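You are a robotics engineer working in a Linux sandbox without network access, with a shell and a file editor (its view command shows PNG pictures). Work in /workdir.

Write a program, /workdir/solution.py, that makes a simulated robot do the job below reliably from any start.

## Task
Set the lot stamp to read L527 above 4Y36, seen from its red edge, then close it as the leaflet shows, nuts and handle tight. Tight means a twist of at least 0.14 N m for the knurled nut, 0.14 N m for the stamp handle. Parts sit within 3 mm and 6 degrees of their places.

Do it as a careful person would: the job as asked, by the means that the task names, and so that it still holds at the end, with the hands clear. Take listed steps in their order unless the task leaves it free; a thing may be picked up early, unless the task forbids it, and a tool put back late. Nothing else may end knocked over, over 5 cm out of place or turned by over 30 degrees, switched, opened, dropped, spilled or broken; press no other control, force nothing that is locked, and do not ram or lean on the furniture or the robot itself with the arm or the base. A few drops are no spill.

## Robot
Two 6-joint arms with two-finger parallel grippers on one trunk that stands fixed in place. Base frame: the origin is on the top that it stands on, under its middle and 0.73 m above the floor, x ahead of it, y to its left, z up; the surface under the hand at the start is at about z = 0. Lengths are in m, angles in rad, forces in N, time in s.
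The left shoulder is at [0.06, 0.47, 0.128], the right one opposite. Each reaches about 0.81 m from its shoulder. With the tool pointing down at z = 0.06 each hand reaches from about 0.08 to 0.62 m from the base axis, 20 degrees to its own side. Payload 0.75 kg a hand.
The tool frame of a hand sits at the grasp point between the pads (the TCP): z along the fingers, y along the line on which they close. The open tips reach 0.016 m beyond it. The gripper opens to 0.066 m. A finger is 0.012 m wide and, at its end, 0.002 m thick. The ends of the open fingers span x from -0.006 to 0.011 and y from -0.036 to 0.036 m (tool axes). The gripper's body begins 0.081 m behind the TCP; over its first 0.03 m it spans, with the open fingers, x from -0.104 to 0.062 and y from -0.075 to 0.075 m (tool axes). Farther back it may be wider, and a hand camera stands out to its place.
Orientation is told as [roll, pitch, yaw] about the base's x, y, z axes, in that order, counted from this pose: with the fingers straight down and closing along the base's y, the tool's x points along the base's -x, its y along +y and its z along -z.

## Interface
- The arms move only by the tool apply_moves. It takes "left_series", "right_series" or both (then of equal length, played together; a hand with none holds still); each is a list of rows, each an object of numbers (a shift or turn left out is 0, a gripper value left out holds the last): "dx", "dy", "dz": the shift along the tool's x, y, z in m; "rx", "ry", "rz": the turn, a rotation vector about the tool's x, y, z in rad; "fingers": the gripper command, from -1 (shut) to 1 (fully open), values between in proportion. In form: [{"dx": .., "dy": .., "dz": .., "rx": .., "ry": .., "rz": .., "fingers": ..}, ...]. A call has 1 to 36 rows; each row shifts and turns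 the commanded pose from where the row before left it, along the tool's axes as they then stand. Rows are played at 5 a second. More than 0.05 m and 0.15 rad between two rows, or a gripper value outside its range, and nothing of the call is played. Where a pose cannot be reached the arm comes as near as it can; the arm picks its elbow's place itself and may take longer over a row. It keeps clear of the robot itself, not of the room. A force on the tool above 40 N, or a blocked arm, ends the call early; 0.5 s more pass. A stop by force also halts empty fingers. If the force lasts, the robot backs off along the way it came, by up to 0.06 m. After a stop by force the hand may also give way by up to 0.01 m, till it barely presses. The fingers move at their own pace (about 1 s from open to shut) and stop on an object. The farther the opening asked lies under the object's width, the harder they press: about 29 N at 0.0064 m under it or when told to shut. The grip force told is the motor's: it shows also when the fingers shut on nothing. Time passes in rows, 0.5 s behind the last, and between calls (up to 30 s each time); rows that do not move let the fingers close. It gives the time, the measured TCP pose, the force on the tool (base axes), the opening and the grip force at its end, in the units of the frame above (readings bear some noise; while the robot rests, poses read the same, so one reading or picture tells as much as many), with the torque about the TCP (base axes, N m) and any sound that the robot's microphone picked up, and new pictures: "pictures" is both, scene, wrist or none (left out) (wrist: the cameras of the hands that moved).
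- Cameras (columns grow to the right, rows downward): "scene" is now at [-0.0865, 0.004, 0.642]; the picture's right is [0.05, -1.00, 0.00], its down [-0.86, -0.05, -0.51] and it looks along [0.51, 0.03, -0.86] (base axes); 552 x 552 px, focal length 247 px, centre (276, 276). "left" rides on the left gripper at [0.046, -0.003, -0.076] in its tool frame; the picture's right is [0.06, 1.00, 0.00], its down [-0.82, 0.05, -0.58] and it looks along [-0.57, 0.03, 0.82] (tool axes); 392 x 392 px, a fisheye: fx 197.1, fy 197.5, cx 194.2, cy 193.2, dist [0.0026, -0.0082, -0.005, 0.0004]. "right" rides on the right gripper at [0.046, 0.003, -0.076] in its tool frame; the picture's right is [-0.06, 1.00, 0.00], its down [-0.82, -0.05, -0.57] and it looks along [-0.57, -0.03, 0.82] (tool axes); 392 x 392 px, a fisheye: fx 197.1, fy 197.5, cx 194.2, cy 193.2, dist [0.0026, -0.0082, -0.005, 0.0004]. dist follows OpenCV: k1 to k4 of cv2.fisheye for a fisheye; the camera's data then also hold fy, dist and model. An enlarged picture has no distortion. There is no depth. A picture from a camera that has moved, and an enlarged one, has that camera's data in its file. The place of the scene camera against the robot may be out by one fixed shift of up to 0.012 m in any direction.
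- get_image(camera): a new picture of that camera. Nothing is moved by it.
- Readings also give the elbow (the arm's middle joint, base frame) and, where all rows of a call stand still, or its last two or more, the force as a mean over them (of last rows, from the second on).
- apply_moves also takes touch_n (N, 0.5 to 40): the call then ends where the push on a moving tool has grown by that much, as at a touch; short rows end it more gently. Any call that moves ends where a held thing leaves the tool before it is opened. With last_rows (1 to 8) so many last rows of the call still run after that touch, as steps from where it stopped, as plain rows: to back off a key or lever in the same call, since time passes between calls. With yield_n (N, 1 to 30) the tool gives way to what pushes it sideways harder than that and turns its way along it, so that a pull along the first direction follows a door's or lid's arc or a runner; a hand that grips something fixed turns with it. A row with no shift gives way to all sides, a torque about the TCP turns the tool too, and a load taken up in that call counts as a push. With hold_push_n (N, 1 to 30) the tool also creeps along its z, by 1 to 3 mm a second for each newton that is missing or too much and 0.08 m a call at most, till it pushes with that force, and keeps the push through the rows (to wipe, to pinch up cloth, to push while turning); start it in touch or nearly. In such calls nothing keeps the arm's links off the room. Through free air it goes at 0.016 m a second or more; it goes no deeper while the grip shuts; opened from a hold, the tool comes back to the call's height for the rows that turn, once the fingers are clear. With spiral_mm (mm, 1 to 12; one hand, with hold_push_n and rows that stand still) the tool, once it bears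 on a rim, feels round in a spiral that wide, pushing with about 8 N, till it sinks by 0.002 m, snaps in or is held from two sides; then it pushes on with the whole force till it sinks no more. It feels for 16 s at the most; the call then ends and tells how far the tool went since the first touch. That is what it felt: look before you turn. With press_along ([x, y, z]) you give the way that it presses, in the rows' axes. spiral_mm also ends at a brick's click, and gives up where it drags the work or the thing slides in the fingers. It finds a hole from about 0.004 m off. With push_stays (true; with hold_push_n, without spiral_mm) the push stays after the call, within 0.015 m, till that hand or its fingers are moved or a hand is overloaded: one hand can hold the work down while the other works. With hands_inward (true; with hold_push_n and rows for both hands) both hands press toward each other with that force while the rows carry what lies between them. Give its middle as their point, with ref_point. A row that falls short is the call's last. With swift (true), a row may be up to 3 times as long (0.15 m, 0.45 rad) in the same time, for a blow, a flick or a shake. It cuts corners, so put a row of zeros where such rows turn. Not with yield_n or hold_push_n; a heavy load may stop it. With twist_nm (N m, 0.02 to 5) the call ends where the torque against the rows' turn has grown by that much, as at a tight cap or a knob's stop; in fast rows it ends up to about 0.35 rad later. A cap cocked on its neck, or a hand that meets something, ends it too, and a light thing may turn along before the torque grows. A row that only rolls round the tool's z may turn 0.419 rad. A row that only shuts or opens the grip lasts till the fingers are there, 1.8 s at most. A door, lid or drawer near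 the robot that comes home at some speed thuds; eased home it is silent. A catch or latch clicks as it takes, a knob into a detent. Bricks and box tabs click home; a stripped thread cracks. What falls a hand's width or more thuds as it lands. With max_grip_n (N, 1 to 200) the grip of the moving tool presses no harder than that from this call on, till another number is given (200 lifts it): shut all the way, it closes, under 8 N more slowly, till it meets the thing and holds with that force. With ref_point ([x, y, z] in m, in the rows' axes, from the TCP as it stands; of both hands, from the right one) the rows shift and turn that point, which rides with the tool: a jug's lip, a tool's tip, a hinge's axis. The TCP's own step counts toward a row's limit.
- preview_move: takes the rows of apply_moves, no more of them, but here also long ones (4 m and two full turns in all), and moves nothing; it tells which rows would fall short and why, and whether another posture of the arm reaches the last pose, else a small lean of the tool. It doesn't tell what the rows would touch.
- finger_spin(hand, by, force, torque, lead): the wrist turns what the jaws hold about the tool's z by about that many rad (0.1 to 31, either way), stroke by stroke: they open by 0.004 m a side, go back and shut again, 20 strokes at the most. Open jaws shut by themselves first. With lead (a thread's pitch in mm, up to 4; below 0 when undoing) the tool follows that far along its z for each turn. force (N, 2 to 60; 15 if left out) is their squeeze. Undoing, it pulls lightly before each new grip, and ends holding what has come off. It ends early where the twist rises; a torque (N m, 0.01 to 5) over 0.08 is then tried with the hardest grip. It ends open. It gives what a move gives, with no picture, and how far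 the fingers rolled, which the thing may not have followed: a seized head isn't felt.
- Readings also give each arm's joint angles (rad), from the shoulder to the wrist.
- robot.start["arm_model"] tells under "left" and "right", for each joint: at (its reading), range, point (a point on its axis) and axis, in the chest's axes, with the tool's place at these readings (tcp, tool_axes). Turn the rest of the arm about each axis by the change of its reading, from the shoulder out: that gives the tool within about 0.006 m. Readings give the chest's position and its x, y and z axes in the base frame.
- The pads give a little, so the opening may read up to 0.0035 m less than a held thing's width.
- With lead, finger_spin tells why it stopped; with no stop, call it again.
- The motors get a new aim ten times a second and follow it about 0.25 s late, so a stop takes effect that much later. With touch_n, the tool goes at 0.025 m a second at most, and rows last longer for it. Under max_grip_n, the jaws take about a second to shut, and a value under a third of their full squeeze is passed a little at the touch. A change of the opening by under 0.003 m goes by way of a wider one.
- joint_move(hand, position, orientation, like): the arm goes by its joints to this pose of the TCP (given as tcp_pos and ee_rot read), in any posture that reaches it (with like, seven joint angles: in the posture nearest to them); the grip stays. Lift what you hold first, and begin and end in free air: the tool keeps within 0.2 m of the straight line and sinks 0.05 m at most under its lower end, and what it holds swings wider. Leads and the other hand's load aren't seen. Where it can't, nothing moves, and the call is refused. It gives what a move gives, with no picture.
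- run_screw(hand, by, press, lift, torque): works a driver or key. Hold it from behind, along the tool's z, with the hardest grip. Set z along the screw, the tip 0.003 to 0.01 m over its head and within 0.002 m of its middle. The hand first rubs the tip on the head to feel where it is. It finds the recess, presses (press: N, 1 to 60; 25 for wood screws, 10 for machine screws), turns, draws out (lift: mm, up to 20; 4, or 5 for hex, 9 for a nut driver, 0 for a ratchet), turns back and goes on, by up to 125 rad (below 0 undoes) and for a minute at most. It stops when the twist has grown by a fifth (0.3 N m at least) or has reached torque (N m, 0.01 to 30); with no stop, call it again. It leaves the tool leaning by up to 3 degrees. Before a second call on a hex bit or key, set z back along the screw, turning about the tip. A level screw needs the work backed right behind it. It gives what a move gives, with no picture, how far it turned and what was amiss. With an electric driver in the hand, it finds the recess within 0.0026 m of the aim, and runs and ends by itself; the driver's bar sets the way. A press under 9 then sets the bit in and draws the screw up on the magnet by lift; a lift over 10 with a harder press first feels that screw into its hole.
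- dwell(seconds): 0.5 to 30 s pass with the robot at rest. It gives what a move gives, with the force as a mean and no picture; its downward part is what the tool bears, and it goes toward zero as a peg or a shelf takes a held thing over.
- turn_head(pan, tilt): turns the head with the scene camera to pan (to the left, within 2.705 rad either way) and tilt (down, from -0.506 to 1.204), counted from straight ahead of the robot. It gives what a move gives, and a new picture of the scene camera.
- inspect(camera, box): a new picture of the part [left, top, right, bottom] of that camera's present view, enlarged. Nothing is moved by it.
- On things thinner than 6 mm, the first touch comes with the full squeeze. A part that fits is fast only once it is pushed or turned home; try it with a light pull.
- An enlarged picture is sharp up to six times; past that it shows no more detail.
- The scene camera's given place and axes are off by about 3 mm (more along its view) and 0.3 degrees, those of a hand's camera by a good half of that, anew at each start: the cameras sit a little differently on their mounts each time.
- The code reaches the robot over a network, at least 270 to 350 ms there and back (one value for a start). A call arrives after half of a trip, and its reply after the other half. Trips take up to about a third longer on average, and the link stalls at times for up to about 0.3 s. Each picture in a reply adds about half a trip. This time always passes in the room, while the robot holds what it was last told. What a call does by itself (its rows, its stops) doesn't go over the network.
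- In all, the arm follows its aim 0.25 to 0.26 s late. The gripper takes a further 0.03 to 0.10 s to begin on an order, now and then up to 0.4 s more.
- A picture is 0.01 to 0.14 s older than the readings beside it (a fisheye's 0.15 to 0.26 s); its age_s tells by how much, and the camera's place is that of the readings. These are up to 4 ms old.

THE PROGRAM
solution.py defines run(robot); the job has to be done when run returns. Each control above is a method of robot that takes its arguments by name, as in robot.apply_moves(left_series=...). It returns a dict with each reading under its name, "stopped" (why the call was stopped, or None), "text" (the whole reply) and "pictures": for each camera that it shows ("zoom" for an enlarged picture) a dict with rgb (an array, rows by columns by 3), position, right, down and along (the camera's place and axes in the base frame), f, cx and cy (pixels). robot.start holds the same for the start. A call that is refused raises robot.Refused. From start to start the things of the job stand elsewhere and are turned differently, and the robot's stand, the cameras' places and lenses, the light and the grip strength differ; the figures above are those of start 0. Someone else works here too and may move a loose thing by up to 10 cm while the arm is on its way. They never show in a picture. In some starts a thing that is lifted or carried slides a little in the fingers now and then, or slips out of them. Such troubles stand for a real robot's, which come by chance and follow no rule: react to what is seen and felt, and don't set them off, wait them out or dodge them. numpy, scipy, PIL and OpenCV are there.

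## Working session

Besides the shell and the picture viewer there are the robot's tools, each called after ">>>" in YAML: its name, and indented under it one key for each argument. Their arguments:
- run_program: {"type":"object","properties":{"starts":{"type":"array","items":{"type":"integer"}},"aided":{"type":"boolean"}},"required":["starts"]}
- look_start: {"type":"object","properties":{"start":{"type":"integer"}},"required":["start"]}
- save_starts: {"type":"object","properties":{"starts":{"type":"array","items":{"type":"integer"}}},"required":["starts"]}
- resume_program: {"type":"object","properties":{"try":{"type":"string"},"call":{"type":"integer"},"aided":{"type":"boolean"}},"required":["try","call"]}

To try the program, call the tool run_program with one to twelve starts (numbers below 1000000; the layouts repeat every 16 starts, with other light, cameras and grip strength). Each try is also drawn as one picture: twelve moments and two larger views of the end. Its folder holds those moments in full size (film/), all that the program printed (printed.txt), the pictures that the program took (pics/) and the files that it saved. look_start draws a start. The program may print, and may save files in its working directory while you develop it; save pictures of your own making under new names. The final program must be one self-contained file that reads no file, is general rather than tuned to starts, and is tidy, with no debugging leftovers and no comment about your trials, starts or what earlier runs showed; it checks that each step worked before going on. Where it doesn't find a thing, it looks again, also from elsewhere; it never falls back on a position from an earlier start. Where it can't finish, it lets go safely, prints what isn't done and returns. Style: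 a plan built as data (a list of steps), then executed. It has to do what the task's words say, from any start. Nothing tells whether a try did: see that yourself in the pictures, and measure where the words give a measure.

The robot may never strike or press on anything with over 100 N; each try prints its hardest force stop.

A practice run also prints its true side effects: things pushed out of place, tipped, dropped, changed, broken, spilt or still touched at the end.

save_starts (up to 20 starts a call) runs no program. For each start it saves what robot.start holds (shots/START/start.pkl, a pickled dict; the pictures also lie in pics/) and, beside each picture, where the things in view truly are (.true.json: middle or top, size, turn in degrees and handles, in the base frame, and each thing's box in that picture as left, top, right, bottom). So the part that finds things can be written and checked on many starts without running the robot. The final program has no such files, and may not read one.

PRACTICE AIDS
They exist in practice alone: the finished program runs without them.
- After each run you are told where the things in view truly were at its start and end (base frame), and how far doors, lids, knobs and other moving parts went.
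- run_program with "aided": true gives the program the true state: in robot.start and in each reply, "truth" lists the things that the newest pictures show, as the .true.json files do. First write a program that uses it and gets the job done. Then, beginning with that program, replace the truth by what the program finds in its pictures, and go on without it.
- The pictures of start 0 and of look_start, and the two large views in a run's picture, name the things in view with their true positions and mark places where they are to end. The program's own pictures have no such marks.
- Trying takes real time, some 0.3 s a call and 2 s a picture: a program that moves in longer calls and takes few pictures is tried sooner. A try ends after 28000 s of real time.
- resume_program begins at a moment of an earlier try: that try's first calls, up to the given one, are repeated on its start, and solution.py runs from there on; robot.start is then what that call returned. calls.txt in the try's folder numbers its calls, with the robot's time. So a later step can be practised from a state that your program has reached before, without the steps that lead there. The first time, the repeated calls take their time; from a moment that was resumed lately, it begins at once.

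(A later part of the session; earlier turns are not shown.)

```bash
cd /workdir; cat src/h_route.py src/i_job.py
```

```text
# ---------------------------------------------------------------- choosing hands and grips

Leg = collections.namedtuple("Leg", "cost hand grip side_room target fitting", defaults=[None] * 5)
MOST_LEAN, MOST_SLANT = 61 * DEG, 16 * DEG          # of the hand: anywhere, and while it fits a part
SIDE_ROOMS = [(8, 6, 0, 0), (6, 3, 0, 0.4), (4, 1, 0, 1.5), (3, 0, -1.5, 4)]  # opening, spare, least room; cost


class Router:
    """Finds how to take a thing to its place, if need be by way of a free spot on the bench."""

    def __init__(self, hands, thing, whim=0.0, seed=0):
        self.hands, self.thing, self.kind, self.bench = hands, thing, thing.kind, hands[0].bench
        self.whims = whim * np.random.default_rng(seed).random(len(self.kind.grips))
        self.known = {}

    def strain(self, hand, T, grip):
        """How awkward it is for a hand to hold the thing at a pose, and how far the fingers can open there."""
        tool, span = T @ inv(grip), self.kind.span(grip)
        key = hand.name, span, (tool.round(4) + 0).tobytes()
            self.known[key] = np.inf, 0
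            backed = [hand.lifted(tool @ pose(-back * Z), 0) for back in (0.02, 0.05)]
            if all(hand.reaches(near, 0.4) for near in backed + [tool, raised(tool, 0.02)]):
                for side, spare, least, cost in SIDE_ROOMS:
                    if all(hand.room_at(near, span + 2 * (side + spare) * MM, [self.thing]) > least * MM
                           for near in [tool] + backed) and hand.room_at(tool, span, [self.thing]) > least * MM:
                        stretch = np.interp(hand.links.slack(tool), [0.004, 0.015, 0.04], [4, 0.7, 0])
                        self.known[key] = cost + stretch + 0.15 * abs(hand.links.rough(tool)[5]), side * MM
                        break

    def leg(self, start, ends, fitting=False):
        """The best single move from one pose to any of some others."""
        kind, best = self.kind, Leg(np.inf)
        for end in ends:
            ups = np.stack([kind.grips[:, :3, :3] @ T[2, :3] for T in (start, end)])
            leans = np.arccos(-ups[..., 2].clip(-1, 1))
            usable = np.all((leans < MOST_LEAN) & (np.abs(ups[..., 1]) < 0.5), axis=0)
            costs = np.sum((leans / 0.45) ** 2, axis=0) + self.whims
            if fitting:
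                usable &= (leans[1] < MOST_SLANT) & (kind.span(kind.grips) == kind.width.max())
                costs += 4 * leans[1] + 25 * np.abs(kind.grips[:, 0, 0]) * (kind.shape.high[0] - kind.shape.high[1])
            for i in sorted(np.flatnonzero(usable), key=costs.__getitem__):
                for hand in self.hands:
                    cost = costs[i]
                    for T in (end, start) if fitting else (start, end):
                        cost += self.strain(hand, T, kind.grips[i])[0] if cost < best.cost else 0
                    if cost < best.cost:
                        best = Leg(cost, hand, kind.grips[i], self.strain(hand, start, kind.grips[i])[1], end, fitting)
        return best

    def spots(self):
        """Free points of the bench top, the roomiest and handiest first."""
        points = np.array([(x, y, 0.004) for x in np.arange(0.1, 0.5, 0.015) for y in np.arange(-0.36, 0.37, 0.015)])
        room = self.bench.room(points, [self.thing], most=0.05 + self.kind.shape.high[0])
        worth = np.where(room > 0.022 + self.kind.shape.high[1], room - 0.1 * norm(points - 0.26 * X), -np.inf)
        for _ in range(12):
            best = points[worth.argmax()]
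            if worth.max() > -np.inf:
                yield best * [1, 1, 0]
            worth[norm(points - best) < 0.055] = -np.inf

    def lays(self, spot, rests):
        """The poses in which the thing can be left at a spot."""
        for rest, yaw in itertools.product(rests, ANY_WAY):
            T = flat(spot, yaw * DEG) @ pose(-carry(rest, self.kind.shape.middle) * [1, 1, 0]) @ rest
            if self.bench.room(carry(T, self.kind.skin), [self.thing]).min() > 0.012:
                yield T

    def first_leg(self, goals):
        """The first move on the best way to any of the goals; with none, the best move to a free spot."""
        best = self.leg(self.thing.pose, goals, fitting=True)
        rests = [rest for rest, _ in self.kind.rests]
        for lying, least in (False, 3), (True, 60):
            for rank, spot in enumerate(self.spots() if best.cost > least else ()):
                onward = list(self.lays(spot, rests[:1])) if lying else goals
                for T in self.lays(spot, rests[1:3] if lying else rests[:1]):
                    leg = self.leg(self.thing.pose, [T])
                    cost = least + 0.15 * rank + leg.cost
                    if cost < best.cost:
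                        cost += min(self.leg(T, onward, fitting=onward is goals).cost, 25 + 20 * abs(spot[1]))
                        best = leg._replace(cost=cost) if cost < best.cost else best
                if rank > 2 and best.cost < least + 22:
                    break
        if best.hand is None:
            raise Setback(f"no hand can take the {self.thing}")
        return best

    def unloading(self, hand):
        """Where a hand can put down the thing that it holds."""
        rests = [rest for rest, _ in self.kind.rests]
        for spot in self.spots():
            choices = [(self.strain(hand, T, hand.grip)[0] + tilt_of(T), T) for T in self.lays(spot, rests)
                       if tilt_of(T @ inv(hand.grip)) > np.pi - MOST_LEAN]
            cost, T = min(choices, key=lambda choice: choice[0], default=(np.inf, None))
            if cost < np.inf:
                return T
        raise Setback(f"there is no room to put down the {self.thing}")


# ---------------------------------------------------------------- the job

VIEWPOINTS = [(0.24, 0, 0, 0), (0.19, 70, 0, 0), (0.22, 140, 20, 40), (0.23, 30, 25, -70),  # distance, yaw,
              (0.26, 0, 30, 0), (0.23, -30, 25, 70), (0.22, -140, 20, -40), (0.19, -70, 0, 0)]  # lean, its side


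class Job:
    """The steps of the plan. Each raises Setback unless it has seen or felt that it worked."""

    def __init__(self, robot):
        self.robot, self.bench = robot, Bench()
        self.hands = [Hand(robot, name, self.bench) for name in ("left", "right")]
        self.out = None                            # the hand that is over the bench
        self.head_error = np.zeros(3)              # where the hands find things, less where the head sees them
        self.fitted = {}
        self.attempt = 0

    def bring_out(self, hand):
        if self.out not in (None, hand):
            self.out.park()
        self.out = hand
        return hand

    def hands_near(self, thing):
        return sorted(self.hands, key=lambda hand: abs(norm(thing.middle - hand.links.shoulder) - 0.2))

    def hand_over(self, thing):
        """A hand that can look at a thing, if possible the one that is out."""
        handy = self.out and norm(thing.middle - self.out.links.shoulder) < 0.55
        return self.out if handy else self.bring_out(self.hands_near(thing)[0])

    def free_hand(self):
        """Put down whatever is in the fingers, or let go of it where it is."""
        hand = self.out
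        if hand is None:
            return
        hand.send([], rest=5)
        if hand.holds():
            hand.rise(0.03)
            hand.set_down(Router([hand], hand.held).unloading(hand), look=False)
        else:
            hand.let_go()

    def recover(self):
        self.free_hand()
        self.look_over()

    # -- getting ready

    def raise_hands(self):
        for hand in self.hands:
            hand.renew_command()
            hand.go(hand.lifted(hand.tool, 0.28))

    def look_over(self):
        """Find everything on the bench anew, with both arms out of the way."""
        for hand in self.hands:
            hand.park(PARKING[self.attempt // 2 % 2])
        self.out, bench, stamp = None, self.bench, self.bench.stamp
        survey = Survey(overhead(self.robot), [hand.links.shoulder for hand in self.hands], self.head_error)
        cover, bench.things = bench.cover, []
        bench.fixtures, bench.boards = survey.fixtures(), survey.boards()
        seen = survey.parts(PLATES, bench) if cover is not bench.frame else survey.frame(bench, stamp)
        bench.things = stamp or seen[:1]
        if not bench.things:
            raise Setback("the frame is not to be seen")
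        if not stamp:
            bench.frame, bench.frame.seat = seen[0], np.eye(4)
        elif seen:
            poses = [seen[0].pose @ flat([0, 0, 0], turn) for turn in cover.kind.turns]
            T = min(poses, key=lambda T: norm(gap(T, cover.pose)[3:]))
            middle = survey.view.ground(survey.view.project(T[:3, 3]), cover.seat[2, 3])
            bench.move_stamp(cover, flat(middle, yaw_of(T)))
        for kind in (PLATES, HANDLES, NUTS, TYPES):
            bench.things += survey.parts(kind, bench) if kind is not bench.cover.kind else []

    def calibrate(self, rank):
        """Look at the frame from several sides to learn how far an arm's readings are out."""
        frame = self.bench.frame
        hand = self.bring_out(self.hands_near(frame)[rank])
        prior, sightings, fingers_seen = frame.pose, [], False
        hand.offsets, hand.mount = np.zeros(6), hand.seen_mount
        for distance, yaw, lean, side in VIEWPOINTS:
            T = hand.viewpoint(frame.middle, distance, [yaw], lean * DEG * rot(side * DEG * Z) @ -Y, floor=0.085)
            if T is None:
                continue
            hand.travel(T, opening=FULL_OPENING)
            fingers_seen = fingers_seen or hand.find_fingers()
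            reach, turn = (0.045, 9) if len(sightings) < 2 else (0.012, 3)
            view = hand.look_round(FRAME, frame.pose, reach / 2)
            guesses = [frame.pose @ flat([0, 0, 0], a * DEG) for a in sorted(range(-turn, turn + 1, 3), key=abs)]
            fit = measure(view, FRAME, guesses, reach, [0.02] * 3 + [0.1] * 3, hand.hiding(frame))
            if fit.match > 0.5 and fit.count > 150:
                sightings.append((hand.q, view.camera, fit))
                frame.pose, misfit = hand.calibrate(sightings, prior, np.array([3 - rank, 3 - rank, 0.5, 1, 1, 5]) * MM)
                if misfit > 2.5:
                    raise Setback("the frame has moved")
        if len(sightings) < 4:
            raise Setback(f"the {hand.name} hand's camera did not find the frame")
        if rank == 0:
            self.head_error = gap(frame.pose, prior)[:3] * [1, 1, 0]
            self.bench.shift(self.head_error)

    # -- fitting the parts

    def choose(self, place):
        """The loose part for a place; failing that, one whose sign does not show."""
        spot = place.poses(self.bench.frame)[0][:3, 3]
        things = [thing for thing in self.bench.loose if thing.kind is place.kind and thing.sign in (place.sign, None)]
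        things = [thing for thing in things
                  if thing.sign == place.sign or not thing.scouted or tilt_of(thing.pose) > 30 * DEG]
        if not things:
            raise Setback(f"the {Thing(place.kind, np.eye(4), place.sign)} is not to be seen")
        return min(things, key=lambda thing: (thing.sign != place.sign, norm(thing.middle - spot)))

    def in_the_way(self, place, thing):
        points = carry(place.poses(self.bench.frame)[0], place.kind.shape.corners.mean(0) + np.r_[
            [share * (place.kind.skin - place.kind.shape.middle) for share in (0.3, 0.7, 1)]].reshape(-1, 3))
        return next((other for other in self.bench.loose if other is not thing
                     and other.shape.distance(carry(inv(other.pose), points)).min() < 3 * MM), None)

    def fit(self, place):
        """Take the right part to its place, turning it or passing it on by way of the bench where need be."""
        for _ in range(12):
            if place in self.fitted:
                return self.fitted[place]
            wanted = self.choose(place)
            thing = self.in_the_way(place, wanted) or wanted
            goals = place.poses(self.bench.frame) if thing is wanted else []
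            if not thing.scouted:
                hand = self.hand_over(thing)
                hand.scout(thing)
            else:
                leg = Router(self.hands, thing, whim=min(0.5 * self.attempt, 2), seed=self.attempt).first_leg(goals)
                hand = self.bring_out(leg.hand)
                hand.pick(thing, leg.grip, leg.side_room)
                if leg.fitting:
                    hand.insert(place, leg.target)
                else:
                    hand.set_down(leg.target)
            if goals and norm(gap(thing.pose, goals[0])[:3]) < 0.012:
                if hand.sits(thing, place):
                    seat = min(place.poses(self.bench.frame), key=lambda T: norm(gap(T, thing.pose)[3:]))
                    thing.pose = raised(seat, thing.thread_left)
                    thing.seat, self.fitted[place] = inv(self.bench.frame.pose) @ thing.pose, thing
                else:
                    hand.scout(thing)
        raise Setback(f"the {wanted} does not get to its place")

    def check(self, places):
        for place in places:
            self.fit(place)
        hand = self.hand_over(self.bench.frame)
        hand.hover(self.bench.frame)
        for place in places:
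            thing = self.fitted[place]
            if not hand.sits(thing, place):
                self.fitted.pop(place).seat = None
                raise Setback(f"the {thing} does not sit right")

    def turner(self, thing):
        hand = max(self.hands, key=lambda hand: len(hand.rolls(thing)) * (1.3 if hand is self.out else 1))
        if len(hand.rolls(thing)) < 6:
            raise Setback(f"no hand can turn the {thing}")
        return self.bring_out(hand)

    def run_down(self, place, short):
        thing = self.fit(place)
        if thing.thread_left > short + 0.02 * MM:
            self.turner(thing).run_down(thing, place, short)

    def tighten(self, place):
        thing = self.fitted[place]
        self.turner(thing).tighten(thing, TIGHT)


TIGHT = 0.14 * 1.5
TILL_SNUG = -2 * MM
LETTERING = [Place(TYPES, (x, y, 0), sign) for (x, y), sign in zip(POCKETS, "L527" "4Y36")]
BACK = Place(PLATES, (0, 0, 28))
FIRST_NUT, SECOND_NUT = (Place(NUTS, (x, y, 34)) for x, y in STUDS)
GRIP = Place(HANDLES, (0, 0, 48))

PLAN = [
    ("raise the hands", Job.raise_hands),
    ("look over the bench", Job.look_over),
    ("calibrate the nearer arm", Job.calibrate, 0),
    ("calibrate the other arm", Job.calibrate, 1),
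    *[(f"set the {place.sign}", Job.fit, place) for place in LETTERING],
    ("proofread the types", Job.check, LETTERING),
    ("put on the back plate", Job.fit, BACK),
    # One nut alone would lever the plate up, so the first stops just short of it.
    ("run down the first nut", Job.run_down, FIRST_NUT, 0.15 * MM),
    ("run down the second nut", Job.run_down, SECOND_NUT, TILL_SNUG),
    ("tighten the first nut", Job.tighten, FIRST_NUT),
    ("tighten the second nut", Job.tighten, SECOND_NUT),
    ("run down the handle", Job.run_down, GRIP, TILL_SNUG),
    ("tighten the handle", Job.tighten, GRIP),
]
ATTEMPTS = 8


def carry_out(job, title, action, *arguments):
    for job.attempt in range(ATTEMPTS):
        try:
            if job.attempt:
                job.recover()
            action(job, *arguments)
            return True
        except (Setback, job.robot.Refused) as trouble:
            print(f"Could not {title}: {trouble}.")
    return False


def run(robot):
    job = Job(robot)
    undone = list(itertools.dropwhile(lambda step: carry_out(job, *step), PLAN))
    for tidy in [job.free_hand] * bool(undone) + [hand.park for hand in job.hands]:
        try:
            tidy()
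        except (Setback, robot.Refused) as trouble:
            print(f"While clearing the hands: {trouble}.")
    print("Not done: " + "; ".join(step[0] for step in undone) if undone else "The stamp is set and closed.")
```

```bash
cd /workdir; cat dev/logw.py dev/tracew.py dev/lib.py dev/fits.py dev/mkstate.py dev/ed.py dev/tr.py
```

```text
import pickle, sys, io, traceback
class Log:
    def __init__(s,robot):
        s.r=robot;s.log=[];s.start=robot.start;s.Refused=robot.Refused;s.n=0;s.t=0
        s.add('start',{},robot.start)
    def add(s,name,kw,r):
        d={k:v for k,v in r.items() if k!='pictures'};d['n']=s.n;s.t=r.get('time',s.t)
        d['pictures']={c:{k:v for k,v in p.items() if k!='rgb'} for c,p in (r.get('pictures') or {}).items()}
        s.log.append((name,kw,d))
    def note(s,**k): s.log.append(('note',dict(k,n=s.n),{}))
    def __getattr__(s,name):
        def f(**kw):
            s.n+=1;r=getattr(s.r,name)(**kw);s.add(name,kw,r);return r
        return f
    def save(s): pickle.dump(s.log,open('log.pkl','wb'))
np.set_printoptions(precision=2,suppress=True,linewidth=200)
def show6(v): return '[%.2f %.2f %.2f | %.2f %.2f %.2f]'%(*(v[:3]/MM),*(v[3:]/DEG))
def logged(main):
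    def run(robot):
        global LOG
        LOG=Log(robot);old=sys.stdout;sys.stdout=open('out.txt','w',buffering=1)
        try: main(LOG)
        except Exception: traceback.print_exc(file=sys.stdout);old.write('CRASH '+traceback.format_exc()[-300:])
        finally: sys.stdout.close();sys.stdout=old;LOG.save()
    return run


import time as _time, base64, zlib
_G=globals()
def _nm(s): return next((k for k,v in _G.items() if v is s),'?')
def things_of(r):
    tr=r.get('truth') or [];tr=tr['things'] if isinstance(tr,dict) else tr
    return [t for t in tr if 'foot_top_z' in t]
def _extra(r): return [l for l in r['text'].split('\n') if not l.startswith(('time','left_','right_','chest','head','truth','left joints','right joints'))]
def _at(): return '[%d t%.0f]'%(LOG.n,LOG.t)
_measure=measure
def measure(view,shape,guesses,reach,spread,others=(),keep=2):
    f=_measure(view,shape,guesses,reach,spread,others,keep);by=sys._getframe(1).f_code.co_name
    if len(view.rgb)<600:
        if by=='examine':by=sys._getframe(2).f_code.co_name
        print('   ',_at(),by,_nm(shape),'m%.2f n%d'%(f.match,f.count),show6(gap(f.pose,guesses[0])))
        LOG.note(tag=_nm(shape),cam=view.camera,pose=f.pose,guesses=guesses,reach=reach,spread=spread,others=[(_nm(s),T) for s,T in others],blur=view.blur,clear=zlib.compress(np.packbits(view.clear).tobytes()),match=f.match,by=by)
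    return f
def _true(thing):
    for n,k,r in LOG.log[::-1]:
        if things_of(r):
            c=[t for t in things_of(r) if thing.kind.name in t['name']];t=min(c,key=lambda t:norm(thing.middle-t['centre']),default=None)
            return 'true %s %s y%.0f t%.0f'%(t['name'][:9],(np.array(t['centre'])/MM).round(),t['yaw'],t['tilt']) if t else ''
    return ''
def _after(cls,name,text):
    old=getattr(cls,name)
    def new(s,*a,**k):
        r=old(s,*a,**k);t=text(s,r,*a)
        if t:print('  ',_at(),name,t)
        return r
    setattr(cls,name,new)
def _F(h): return 'o%.1f F%s M%.2f'%(h.opening/MM,np.array(h.reply[h.name+'_force']),h.twist)
def _th(t): return '%s %s y%.0f t%.0f'%(t,(t.middle/MM).round(),yaw_of(t.pose)/DEG,tilt_of(t.pose)/DEG)
_after(Router,'first_leg',lambda s,g,goals:'%s %s c%.1f side %d lean %d,%d %s'%(_th(s.thing),g.hand.name,g.cost,g.side_room/MM,*[180.5-tilt_of(T@inv(g.grip))/DEG for T in (s.thing.pose,g.target)],'FIT' if g.fitting else g.target[:2,3]))
_after(Hand,'scout',lambda h,r,t:h.name+' '+_th(t)+' '+_true(t))
_after(Hand,'pick',lambda h,r,t,g,s:_F(h)+show6(gap(h.grip,g)))
_after(Hand,'aim',lambda h,r,m:show6(gap(h.links.forward(h.lowering(m[2,3])+h.offsets)@h.grip,m))+' z%.1f'%(gap(h.tool@h.grip,m)[2]/MM))
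_after(Hand,'push_home',lambda h,r,G:'%s %s %s %s'%(h.held.kind.name,r,show6(gap(h.tool@h.grip,G)),_F(h)))
_after(Hand,'sits',lambda h,r,t,p:'%s %s %s'%(r,t,_true(t)))
_after(Hand,'stroke',lambda h,r,t,*a:'%s roll %.2f left %.2f z %.1f %s %s'%(r,h.roll,t.thread_left/MM,t.seat[2,3]/MM,_F(h),_true(t)))
_after(Hand,'set_down',lambda h,r,*a:'done')
_after(Arm,'take',lambda h,r,reply:' '.join(_extra(reply))[:200] if LOG.n else '')
_after(Job,'look_over',lambda j,r:'; '.join(_th(t) for t in [j.bench.frame]+j.bench.loose))
_after(Job,'calibrate',lambda j,r,*a:'%s %s %s %s %s'%(j.out.name,j.out.offsets/DEG,show6(gap(j.out.seen_mount,j.out.read_mount)),show6(gap(j.out.mount,j.out.seen_mount)),j.head_error/MM))
class _P(pickle.Pickler):
    def persistent_id(s,o):
        if o is LOG:return 'LOG'
        if isinstance(o,(Kind,Shape,Place)) or (isinstance(o,type) and _G.get(o.__name__) is o):
            return ('L',LETTERING.index(o)) if isinstance(o,Place) and o.sign else _nm(o)
class _U(pickle.Unpickler):
    def persistent_load(s,i): return LETTERING[i[1]] if isinstance(i,tuple) else _G[i]
_carry=carry_out
def carry_out(job,title,*a):
    keep=[(h.reply,h.lens) for h in job.hands]
    for h in job.hands:h.reply=None;h.lens=dict(h.lens,rgb=[0]*392)
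    b=io.BytesIO();_P(b).dump(job);LOG.note(state=base64.b64encode(zlib.compress(b.getvalue())).decode(),title=title)
    for h,k in zip(job.hands,keep):h.reply,h.lens=k
    print('==',_at(),title,'cpu %.0f'%_time.process_time());LOG.save()
    if title==_G.get('STOP'):raise KeyboardInterrupt
    return _carry(job,title,*a)
_run=run
@logged
def run(robot):
    global Job,PLAN
    if 'STATE' in _G:
        job=_U(io.BytesIO(zlib.decompress(base64.b64decode(STATE)))).load();LOG.n=CALL
        PLAN=PLAN[[s[0] for s in PLAN].index(TITLE):];real=Job
        real.__new__=lambda c,*a:job;real.__init__=lambda *a:None
    try:_run(robot)
    except KeyboardInterrupt:pass
import glob as _g
from data import *
for _f in sorted(_g.glob('/workdir/src/*.py')):
    exec(compile(open(_f).read(),_f,'exec'))
np.set_printoptions(precision=2,suppress=True,linewidth=200)
def draw(view,items,k=2,crop=None):
    im=cv2.resize(view.rgb,None,fx=k,fy=k,interpolation=cv2.INTER_CUBIC).clip(0,255).astype(np.uint8) if crop is None else None
    o=np.zeros(2)
    if crop is not None:
        c,h=crop;o=np.rint(view.project(c)).astype(int)-h
        im=cv2.resize(cv2.getRectSubPix(view.rgb,(2*h,2*h),(float(o[0]+h-.5),float(o[1]+h-.5))),None,fx=k,fy=k,interpolation=cv2.INTER_CUBIC).clip(0,255).astype(np.uint8)
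    for n,it in enumerate(items):
        col=[(0,255,0),(255,0,255),(0,255,255),(255,255,0)][n%4]
        for p in view.outline(*it)[1]:
            q=(p-o+.5)*k-.5
            cv2.circle(im,(int(q[0]*16),int(q[1]*16)),10,col,-1,cv2.LINE_AA,4)
    return im
def show6(v): return '[%6.2f %6.2f %6.2f | %5.2f %5.2f %5.2f]'%(*(v[:3]/MM),*(v[3:]/DEG))
def label(im,t):
    im=np.ascontiguousarray(im);cv2.putText(im,t,(3,14),0,.45,(255,255,0),1,cv2.LINE_AA);return im
class Fake:
    def __init__(s,L): s.start=L[0][2]
def notes(run):
    L=log(run);P=sorted(glob.glob(f'/workdir/runs/{run}/pics/*_zoom.png'),key=lambda p:int(os.path.basename(p).split('_')[0]));out=[];f=None
    P=iter(P[max(0,len(P)-sum(n=='inspect' for n,_,_ in L)):])
    for n,k,r in L:
        if n=='inspect':f=next(P,None);r['file']=f
        if n=='note':out.append(dict(k,file=f))
    return L,out
from lib import *
import sys
def view_of(k):
    v=View(pic(k['file']),k['cam'],k['blur']);v.clear=np.unpackbits(np.frombuffer(__import__('zlib').decompress(k['clear']),np.uint8) if isinstance(k['clear'],bytes) else k['clear'])[:v.clear.size].reshape(v.clear.shape);return v
def others_of(k): return [(globals()[n],T) for n,T in k['others']]
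def show(k,size=300):
    v=view_of(k);im=draw(v,[(globals()[k['tag']],k['pose'],others_of(k))],size/len(v.rgb))
    m=cv2.resize(v.clear,im.shape[:2]);im[cv2.morphologyEx(m,cv2.MORPH_GRADIENT,np.ones((2,2)))>0]=(255,0,0)
    return label(im,'%d %s %.2f'%(k['n'],k['by'],k['match']))
if __name__=='__main__':
    ims=[]
    for a in sys.argv[1:]:
        if 'start' in a:L,N=notes(a)
        else: ims+=[k for k in N if k['n']==int(a) and 'cam' in k][-1:]
    s=380 if len(ims)<=8 else 300
    grid([show(k,s) for k in ims],min(len(ims),4 if s==380 else 5))
from lib import *
import sys
L,N=notes(sys.argv[1]);k=[k for k in N if k.get('title','').endswith(sys.argv[2])][0]
open('/workdir/dev/state.py','w').write('STATE=%r\nTITLE=%r\nCALL=%d\n'%(k['state'],k['title'],k['n'])+('STOP=%r\n'%sys.argv[3] if len(sys.argv)>3 else ''));print('resume at call',k['n'],k['title'])
import glob
def sub(old,new,count=1):
    hits=[f for f in sorted(glob.glob('/workdir/src/*.py')) if old in open(f).read()]
    assert len(hits)>=1,('NOT FOUND',old[:80])
    n=sum(open(f).read().count(old) for f in hits)
    assert count==0 or n==count,('COUNT',n,old[:80])
    for f in hits:
        s=open(f).read();open(f,'w').write(s.replace(old,new))
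def between(a,b,new):
    hits=[f for f in sorted(glob.glob('/workdir/src/*.py')) if a in open(f).read()]
    assert len(hits)==1,(hits,a)
    s=open(hits[0]).read();assert s.count(a)==1,a
    i=s.index(a);j=s.index(b,i+len(a)) if b else len(s)
    open(hits[0],'w').write(s[:i]+new+s[j:])
from lib import *
import sys
L=log(sys.argv[1]);last=[]
for n,k,r in L:
    tr=r.get('truth') or [];tr=tr['things'] if isinstance(tr,dict) else tr
    f=[(t['centre'],t['yaw'],t['tilt']) for t in tr if sys.argv[2] in t['name']]
    if f and not all(x in last for x in f): last=f;print(r['n'],n,f)
```

```bash
cd /workdir; ls runs | tail -12; cat dev/data.py; sed -n 1,140p runs/016_start51/out.txt | cut -c1-170
```

```text
015_start39
015_start40
015_start41
015_start42
015_start43
015_start47
016_start48
016_start50
016_start51
016_start53
016_start56
016_start59
import json,glob,os,pickle,numpy as np,cv2
from PIL import Image
def pic(path):
    path=path[:-4] if path.endswith('.png') else path
    d=json.load(open(path+'.json'))
    d={k:(np.array(v) if isinstance(v,list) else v) for k,v in d.items()}
    d['rgb']=np.array(Image.open(path+'.png').convert('RGB'));d['path']=path
    return d
def pics(run,pat='*_zoom'): return [pic(p) for p in sorted(glob.glob(f'/workdir/runs/{run}/pics/{pat}.png'),key=lambda s:int(os.path.basename(s).split('_')[0]))]
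def log(run): return pickle.load(open(f'/workdir/runs/{run}/log.pkl','rb'))
def truth(s):
    out=[]
    for c in ['scene','left','right']:
        for t in json.load(open(f'/workdir/shots/{s%16}/pics/000_{c}.true.json'))['things']:
            if 'centre' in t and not any(o['name']==t['name'] and o['centre']==t['centre'] for o in out): out.append(t)
    return out
def mosaic(P):
    cx=max(p['cx'] for p in P);cy=max(p['cy'] for p in P)
    W=int(round(cx-min(p['cx'] for p in P)))+552;H=int(round(cy-min(p['cy'] for p in P)))+552
    M=np.zeros((H,W,3),np.uint8)
    for p in P:
        u=int(round(cx-p['cx']));v=int(round(cy-p['cy']));M[v:v+552,u:u+552]=p['rgb']
    return dict(P[0],cx=cx,cy=cy,rgb=M)
def save(a,path='/tmp/a.png'): Image.fromarray(np.clip(a,0,255).astype(np.uint8)).save(path)
def grid(ims,cols,path='/tmp/a.png'):
    h=max(i.shape[0] for i in ims);w=max(i.shape[1] for i in ims)
    M=np.zeros((h*((len(ims)+cols-1)//cols),w*cols,3),np.uint8)
    for k,i in enumerate(ims):
        if i.ndim==2: i=np.dstack([i]*3)
        M[(k//cols)*h:(k//cols)*h+i.shape[0],(k%cols)*w:(k%cols)*w+i.shape[1]]=np.clip(i,0,255)
    save(M,path)
def plot(series,w=450,h=330,title='',line=True):
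    im=np.full((h,w,3),255,np.uint8)
    xs=np.concatenate([s[0] for s in series]);ys=np.concatenate([s[1] for s in series])
    x0,x1,y0,y1=xs.min(),xs.max(),ys.min(),ys.max()
    f=lambda x,y:(int(35+(x-x0)/(x1-x0+1e-9)*(w-45)),int(h-20-(y-y0)/(y1-y0+1e-9)*(h-30)))
    def ticks(a,b):
        st=10**np.floor(np.log10((b-a)/4+1e-9));st*=[k for k in(1,2,5,10) if (b-a)/st/k<=9][0]
        return np.arange(np.ceil(a/st),np.floor(b/st)+1)*st
    for t in ticks(x0,x1): cv2.line(im,f(t,y0),f(t,y1),(220,220,220));cv2.putText(im,'%g'%t,(f(t,y0)[0]-8,h-5),0,.35,(0,0,0))
    for t in ticks(y0,y1): cv2.line(im,f(x0,t),f(x1,t),(220,220,220));cv2.putText(im,'%g'%t,(2,f(x0,t)[1]+3),0,.35,(0,0,0))
    for k,(x,y) in enumerate(series):
        c=[(220,0,0),(0,0,220),(0,160,0),(200,120,0),(150,0,150),(0,150,150)][k%6];P=[f(a,b) for a,b in zip(x,y)]
        if line: cv2.polylines(im,[np.array(P)],False,c,1,cv2.LINE_AA)
        for p in P: cv2.circle(im,p,2,c,-1)
    cv2.putText(im,title,(40,12),0,.45,(0,0,0));return im
== [0 t0] raise the hands cpu 1
== [4 t6] look over the bench cpu 1
== [25 t21] calibrate the nearer arm cpu 13
    [28 t48] calibrate FRAME m0.78 n680 [1.23 3.82 2.47 | 0.61 0.22 1.38]
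    [30 t54] calibrate FRAME m0.82 n663 [0.62 -0.15 0.14 | 0.04 -0.12 -0.08]
    [32 t60] calibrate FRAME m0.80 n706 [0.16 0.47 -0.33 | -0.12 -0.23 -0.29]
    [34 t68] calibrate FRAME m0.83 n738 [-0.27 -0.22 -0.01 | 0.42 -0.01 0.10]
    [36 t73] calibrate FRAME m0.74 n726 [0.34 -0.26 0.82 | 0.13 -0.41 0.10]
    [38 t78] calibrate FRAME m0.82 n699 [0.77 0.43 -0.57 | 0.07 -0.57 -0.17]
    [40 t87] calibrate FRAME m0.71 n721 [0.02 -0.03 -1.00 | -0.75 -0.06 0.14]
    [42 t93] calibrate FRAME m0.80 n685 [-0.10 0.06 -0.38 | 0.02 -0.16 0.00]
== [42 t93] calibrate the other arm cpu 17
    [46 t108] calibrate FRAME m0.75 n700 [7.22 -14.56 -6.89 | -3.63 -1.29 0.32]
    [48 t114] calibrate FRAME m0.72 n701 [1.38 0.48 0.91 | -0.19 -0.03 -0.08]
    [50 t120] calibrate FRAME m0.73 n714 [-2.31 -1.40 0.01 | -1.00 0.83 0.33]
    [52 t128] calibrate FRAME m0.73 n716 [1.44 -1.77 -0.18 | -0.06 0.03 -0.38]
    [54 t133] calibrate FRAME m0.69 n728 [-0.07 0.43 -0.44 | 0.10 -0.05 -0.09]
    [56 t137] calibrate FRAME m0.69 n732 [-0.16 0.68 0.87 | -0.03 -0.30 0.08]
    [58 t145] calibrate FRAME m0.81 n714 [-0.08 0.14 -0.42 | 0.39 0.01 0.02]
    [60 t151] calibrate FRAME m0.75 n716 [0.26 0.43 -0.11 | 0.15 -0.37 0.01]
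== [60 t151] set the L cpu 22
    [63 t165] recognise TYPE m0.89 n102 [4.55 2.71 -3.83 | -0.14 0.38 93.54]
   [63 t165] scout left type L [441. 374.  19.] y-86 t0 true letter l  [441. 376.  22.] y-87 t0
   [63 t165] first_leg type L [441. 374.  19.] y-86 t0 left c0.2 side 8 lean 0,0 FIT
    [65 t170] pick TYPE m0.81 n97 [-0.63 0.28 0.28 | 0.54 -0.09 -0.19]
    [67 t172] pick TYPE m0.81 n99 [-0.18 0.26 0.26 | 0.28 0.02 0.07]
   [74 t184] pick o21.0 F[ 0.2 -0.2 -6.9] M-0.03[0.38 -0.06 0.06 | 0.17 0.12 -0.08]
    [76 t189] examine_held TYPE m0.80 n70 [0.69 0.25 -0.95 | 0.22 -0.46 0.47]
    [77 t189] examine_stamp FRAME m0.75 n363 [-3.90 -9.57 -3.47 | 0.08 0.06 0.03]
   [88 t202] aim [-0.10 0.21 0.01 | 0.17 0.33 0.02] z5.8
   [90 t206] push_home type False [1.96 -0.15 9.36 | -0.27 -0.29 -0.03] o20.8 F[ 5.5 -3.7  3.4] M-0.02
   [98 t216] aim [-0.05 0.14 0.01 | 0.03 0.59 0.02] z5.9
    [101 t219] examine_held TYPE m0.63 n70 [-0.05 0.45 1.61 | -0.35 -0.32 -0.08]
   [101 t219] push_home type True [-0.03 0.91 1.28 | -0.44 -0.27 -0.21] o20.8 F[ 2.  -1.8  3.1] M-0.03
    [105 t226] examine_stamp FRAME m0.68 n448 [0.59 -0.42 -3.28 | 0.06 0.09 0.18]
    [106 t226] sits TYPE m0.91 n68 [0.31 0.07 0.41 | -0.77 -0.20 -0.41]
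   [106 t226] sits True type L true letter l  [431. 138.  15.] y-61 t0
== [106 t226] set the 5 cpu 23
    [108 t233] recognise TYPE m0.78 n102 [4.54 5.16 -3.75 | 0.28 -0.01 157.29]
   [108 t233] scout left type 5 [315. 576.  12.] y-23 t0 true five type [313. 577.  14.] y-23 t0
   [108 t233] first_leg type 5 [315. 576.  12.] y-23 t0 left c0.1 side 8 lean 0,0 FIT
    [110 t238] pick TYPE m0.84 n97 [-0.62 -0.37 0.44 | 0.00 0.03 0.15]
    [112 t240] pick TYPE m0.79 n99 [-0.33 0.34 0.44 | 0.02 0.29 0.03]
   [119 t251] pick o20.8 F[ 1.5 -0.7 -6.4] M0.02[0.53 0.07 0.40 | -0.19 0.04 0.17]
    [121 t258] examine_held TYPE m0.82 n69 [0.84 -0.35 -0.76 | -0.04 -0.06 0.05]
    [122 t258] examine_stamp FRAME m0.76 n398 [-0.30 0.38 -3.26 | -0.03 -0.02 -0.00]
   [125 t263] aim [0.15 0.22 0.00 | -0.12 0.11 -0.21] z3.2
    [129 t269] examine_held TYPE m0.69 n67 [4.61 -5.31 -3.18 | -17.21 -9.95 -0.29]
   [129 t269] push_home type True [4.31 -5.87 -3.46 | -17.51 -10.17 -0.41] o20.8 F[-4.7  5.8  3.4] M-0.06
    [133 t275] examine_stamp FRAME m0.68 n426 [-0.07 0.48 -2.87 | 0.02 0.04 -0.05]
    [134 t275] sits TYPE m0.93 n68 [-0.15 -0.89 -0.12 | -0.31 -0.04 -0.18]
   [134 t275] sits True type 5 true five type [442. 117.  15.] y-61 t0
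== [134 t275] set the 2 cpu 24
    [136 t280] recognise TYPE m0.93 n82 [2.00 1.59 -4.38 | 0.65 0.49 139.90]
   [136 t280] scout left type 2 [326. 213.  11.] y140 t1 true two type [327. 214.  14.] y140 t0
   [136 t280] first_leg type 2 [326. 213.  11.] y140 t1 left c0.4 side 8 lean 1,0 FIT
    [138 t283] pick TYPE m0.84 n97 [0.03 0.37 0.70 | 0.24 -0.31 0.00]
    [140 t285] pick TYPE m0.79 n99 [-0.15 0.05 0.34 | 0.14 0.05 0.05]
   [144 t293] pick o20.8 F[ 0.4 -0.3 -6.2] M0.03[-1.44 0.02 -1.25 | -0.05 -0.19 0.09]
    [146 t300] examine_held TYPE m0.42 n72 [-0.35 1.06 -4.82 | 6.53 4.27 0.09]
    [147 t300] examine_stamp FRAME m0.74 n399 [0.22 -0.26 -3.37 | 0.03 -0.02 -0.19]
   [157 t313] aim [-0.71 -0.93 0.00 | 0.43 -0.70 -0.12] z3.1
    [162 t321] examine_held TYPE m0.57 n65 [-1.37 1.46 -3.21 | -7.26 -2.65 0.45]
   [162 t321] push_home type True [-0.46 1.69 -1.64 | -6.67 -4.15 -0.11] o20.8 F[-7.5  5.8  2.7] M0.04
    [166 t327] examine_stamp FRAME m0.67 n419 [0.23 -0.17 -2.63 | -0.02 0.01 0.10]
    [167 t327] sits TYPE m0.84 n66 [-0.34 0.43 -0.99 | 0.18 0.79 0.65]
   [167 t327] sits True type 2 true two type [453.  98.  15.] y-60 t0
== [167 t327] set the 7 cpu 26
    [170 t338] recognise TYPE m0.86 n98 [6.60 4.82 -3.99 | 0.15 0.47 23.62]
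   [170 t338] scout left type 7 [509. 550.  11.] y-156 t0 true seven typ [508. 552.  14.] y-157 t0
   [170 t338] first_leg type 7 [509. 550.  11.] y-156 t0 left c0.5 side 8 lean 0,0 FIT
    [172 t341] pick TYPE m0.85 n97 [0.12 -0.01 -0.26 | -0.12 -0.17 -0.11]
    [174 t343] pick TYPE m0.79 n99 [-0.37 0.06 0.59 | -0.10 0.21 0.00]
   [181 t355] pick o20.8 F[-0.2  0.3 -5.1] M0.02[-1.58 -0.01 0.65 | 0.01 -0.48 0.00]
    [184 t364] examine_held TYPE m0.43 n72 [-0.96 -0.29 1.02 | 7.14 3.18 -0.70]
    [185 t364] examine_stamp FRAME m0.71 n343 [-0.69 0.52 -3.31 | 0.02 0.03 -0.11]
   [196 t379] aim [-0.70 -0.96 0.00 | -0.39 0.38 -0.04] z3.6
    [200 t384] examine_held TYPE m0.59 n34 [-7.50 11.01 0.76 | 15.69 8.91 0.31]
   [200 t384] push_home type True [-6.85 10.02 2.98 | 15.05 8.47 0.10] o20.8 F[-4.6  2.  11.4] M-0.10
   [203 t390] first_leg type 7 [458.  83.  14.] y-61 t17 left c5.8 side 3 lean 2,15 FIT
    [205 t399] pick TYPE m0.57 n66 [4.05 -4.65 -1.46 | -0.17 -0.09 -0.31]
    [207 t401] pick TYPE m0.49 n66 [-0.17 0.32 -0.42 | 0.02 0.06 0.21]
   [216 t415] pick o20.8 F[-1.1  1.2 -4.4] M0.00[0.87 0.05 -1.67 | -0.08 0.03 0.24]
    [218 t417] examine_held TYPE m0.85 n67 [3.91 -5.93 0.58 | -14.71 -8.14 0.06]
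    [219 t417] examine_stamp FRAME m0.64 n300 [0.50 0.42 -1.09 | 0.18 -0.04 0.23]
   [230 t432] aim [-0.14 0.73 0.03 | 1.02 0.71 0.18] z13.8
    [234 t437] examine_held TYPE m0.73 n63 [3.82 -5.53 -4.98 | -15.92 -9.47 0.63]
   [234 t437] push_home type True [3.03 -6.26 -6.89 | -16.04 -9.54 0.33] o20.8 F[-8.5  7.9  4.1] M-0.05
    [238 t443] examine_stamp FRAME m0.53 n330 [0.56 0.35 0.22 | 0.13 -0.02 -0.10]
    [239 t443] sits TYPE m0.91 n64 [-0.69 -1.74 -3.41 | -0.51 0.19 -0.17]
   [239 t443] sits True type 7 true seven typ [465.  78.  15.] y-61 t0
== [239 t443] set the 4 cpu 29
    [241 t450] recognise TYPE m0.84 n111 [3.41 3.36 -2.96 | 0.33 0.48 70.30]
   [241 t450] scout left type 4 [346. 419.  20.] y-110 t1 true four type [346. 420.  22.] y-110 t0
   [241 t450] first_leg type 4 [346. 419.  20.] y-110 t1 left c0.7 side 8 lean 1,0 FIT
    [243 t456] pick TYPE m0.78 n99 [-0.32 0.35 -0.58 | 0.82 -0.97 -0.69]
    [245 t458] pick TYPE m0.68 n99 [0.04 0.06 -0.07 | -0.15 0.11 -0.02]
   [254 t472] pick o20.8 F[ 0.  -1.2 -5.1] M-0.02[-0.04 0.03 -0.39 | -0.07 -0.06 -0.43]
    [256 t478] examine_held TYPE m0.74 n69 [0.28 0.49 0.16 | -0.44 -0.05 -0.65]
    [257 t478] examine_stamp FRAME m0.65 n310 [-0.80 -0.48 -2.02 | 0.13 0.01 0.11]
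   [268 t492] aim [1.58 0.24 0.01 | -0.28 0.59 -0.28] z5.3
   [270 t496] push_home type False [4.03 0.99 9.82 | -0.28 -0.50 0.11] o20.8 F[ 3.5 -1.9 16.4] M0.01
   [275 t503] aim [-0.26 -0.15 0.00 | 0.03 -0.03 -0.18] z2.9
    [279 t508] examine_held TYPE m0.61 n71 [5.37 -4.63 -4.53 | -16.84 -9.22 -0.19]
   [279 t508] push_home type True [4.56 -4.81 -6.04 | -16.94 -9.50 -0.07] o20.8 F[ 1.8 -2.4  9.2] M-0.01
    [283 t515] examine_stamp FRAME m0.69 n475 [-0.03 -0.40 -2.83 | 0.15 0.08 -0.00]
    [284 t515] sits TYPE m0.92 n68 [-0.44 -0.69 -0.17 | -0.79 -0.10 -0.20]
   [284 t515] sits True type 4 true four type [392. 116.  15.] y-61 t0
== [284 t515] set the Y cpu 30
    [286 t519] recognise TYPE m0.80 n102 [1.08 0.93 -4.31 | 0.38 -0.78 170.31]
   [286 t519] scout left type Y [269.  63.  11.] y170 t1 true letter y  [270.  64.  14.] y170 t0
   [286 t519] first_leg type Y [269.  63.  11.] y170 t1 left c0.7 side 8 lean 1,0 FIT
    [288 t526] pick TYPE m0.78 n99 [-0.18 0.57 0.64 | -0.61 -0.30 -0.09]
    [290 t528] pick TYPE m0.71 n99 [0.30 -0.05 -0.19 | -0.24 -0.45 0.21]
   [296 t538] pick o20.8 F[ 0.1 -0.7 -5.3] M0.05[-0.91 0.04 0.74 | -0.11 -0.06 0.19]
    [298 t545] examine_held TYPE m0.80 n70 [-0.14 1.15 -0.81 | -0.31 0.07 0.06]
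    [299 t545] examine_stamp FRAME m0.66 n288 [-0.20 -0.28 -2.12 | -0.06 -0.05 -0.04]
   [304 t553] aim [-0.01 -0.07 0.00 | 0.06 -0.08 0.10] z1.2
    [307 t556] examine_held TYPE m0.74 n64 [2.55 -4.85 -4.23 | -16.11 -9.40 -0.23]
   [307 t556] push_home type True [2.63 -5.45 -4.46 | -16.12 -9.63 -0.17] o20.8 F[ 0.6 -0.5  2.3] M-0.01
    [311 t562] examine_stamp FRAME m0.71 n398 [0.29 0.10 -2.48 | 0.13 0.07 0.06]
    [312 t562] sits TYPE m0.93 n67 [-0.46 -0.73 -0.31 | -0.61 0.03 0.09]
   [312 t562] sits True type Y true letter y  [403.  96.  15.] y-61 t0
== [312 t562] set the 3 cpu 32
    [314 t568] recognise TYPE m0.77 n102 [5.52 2.61 -4.59 | 0.27 -0.04 124.68]
   [314 t568] scout left type 3 [497. 362.  19.] y125 t0 true three typ [497. 364.  22.] y125 t0
   [314 t568] first_leg type 3 [497. 362.  19.] y125 t0 left c0.8 side 8 lean 0,0 FIT
    [316 t575] pick TYPE m0.78 n99 [-0.22 0.68 0.38 | -0.56 -0.46 0.37]
    [318 t578] pick TYPE m0.71 n99 [0.27 -0.15 0.27 | -0.05 -0.01 0.08]
   [324 t587] pick o20.8 F[ 1.9 -0.5 -4.8] M0.03[0.10 0.02 -0.52 | -0.06 0.00 -0.12]
    [327 t596] examine_held TYPE m0.80 n71 [-0.10 1.27 -0.62 | -0.14 -0.03 -0.32]
    [328 t596] examine_stamp FRAME m0.59 n298 [-0.49 0.55 -1.86 | 0.01 0.04 -0.23]
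   [333 t604] aim [-0.11 -0.13 0.00 | -0.09 0.02 -0.03] z3.3
    [337 t610] examine_held TYPE m0.65 n65 [4.07 -6.01 -4.17 | -16.55 -10.04 0.06]
   [337 t610] push_home type True [3.66 -6.36 -5.20 | -16.60 -10.10 -0.02] o20.8 F[0.2 0.4 3.5] M0.05
    [341 t616] examine_stamp FRAME m0.68 n344 [0.25 -0.52 -2.75 | 0.00 -0.03 0.17]
    [342 t616] sits TYPE m0.93 n66 [-0.82 -0.01 -0.43 | -0.29 0.03 -0.12]
   [342 t616] sits True type 3 true three typ [414.  77.  15.] y-61 t0
== [342 t616] set the 6 cpu 34
    [344 t623] recognise TYPE m0.22 n79 [-6.22 -17.10 -0.09 | -0.19 0.03 90.16]
```

```bash
cd /workdir/dev; python3 fits.py 016_start51 121 129 146 162 184 200 279 307
```

```text
(no output)
```

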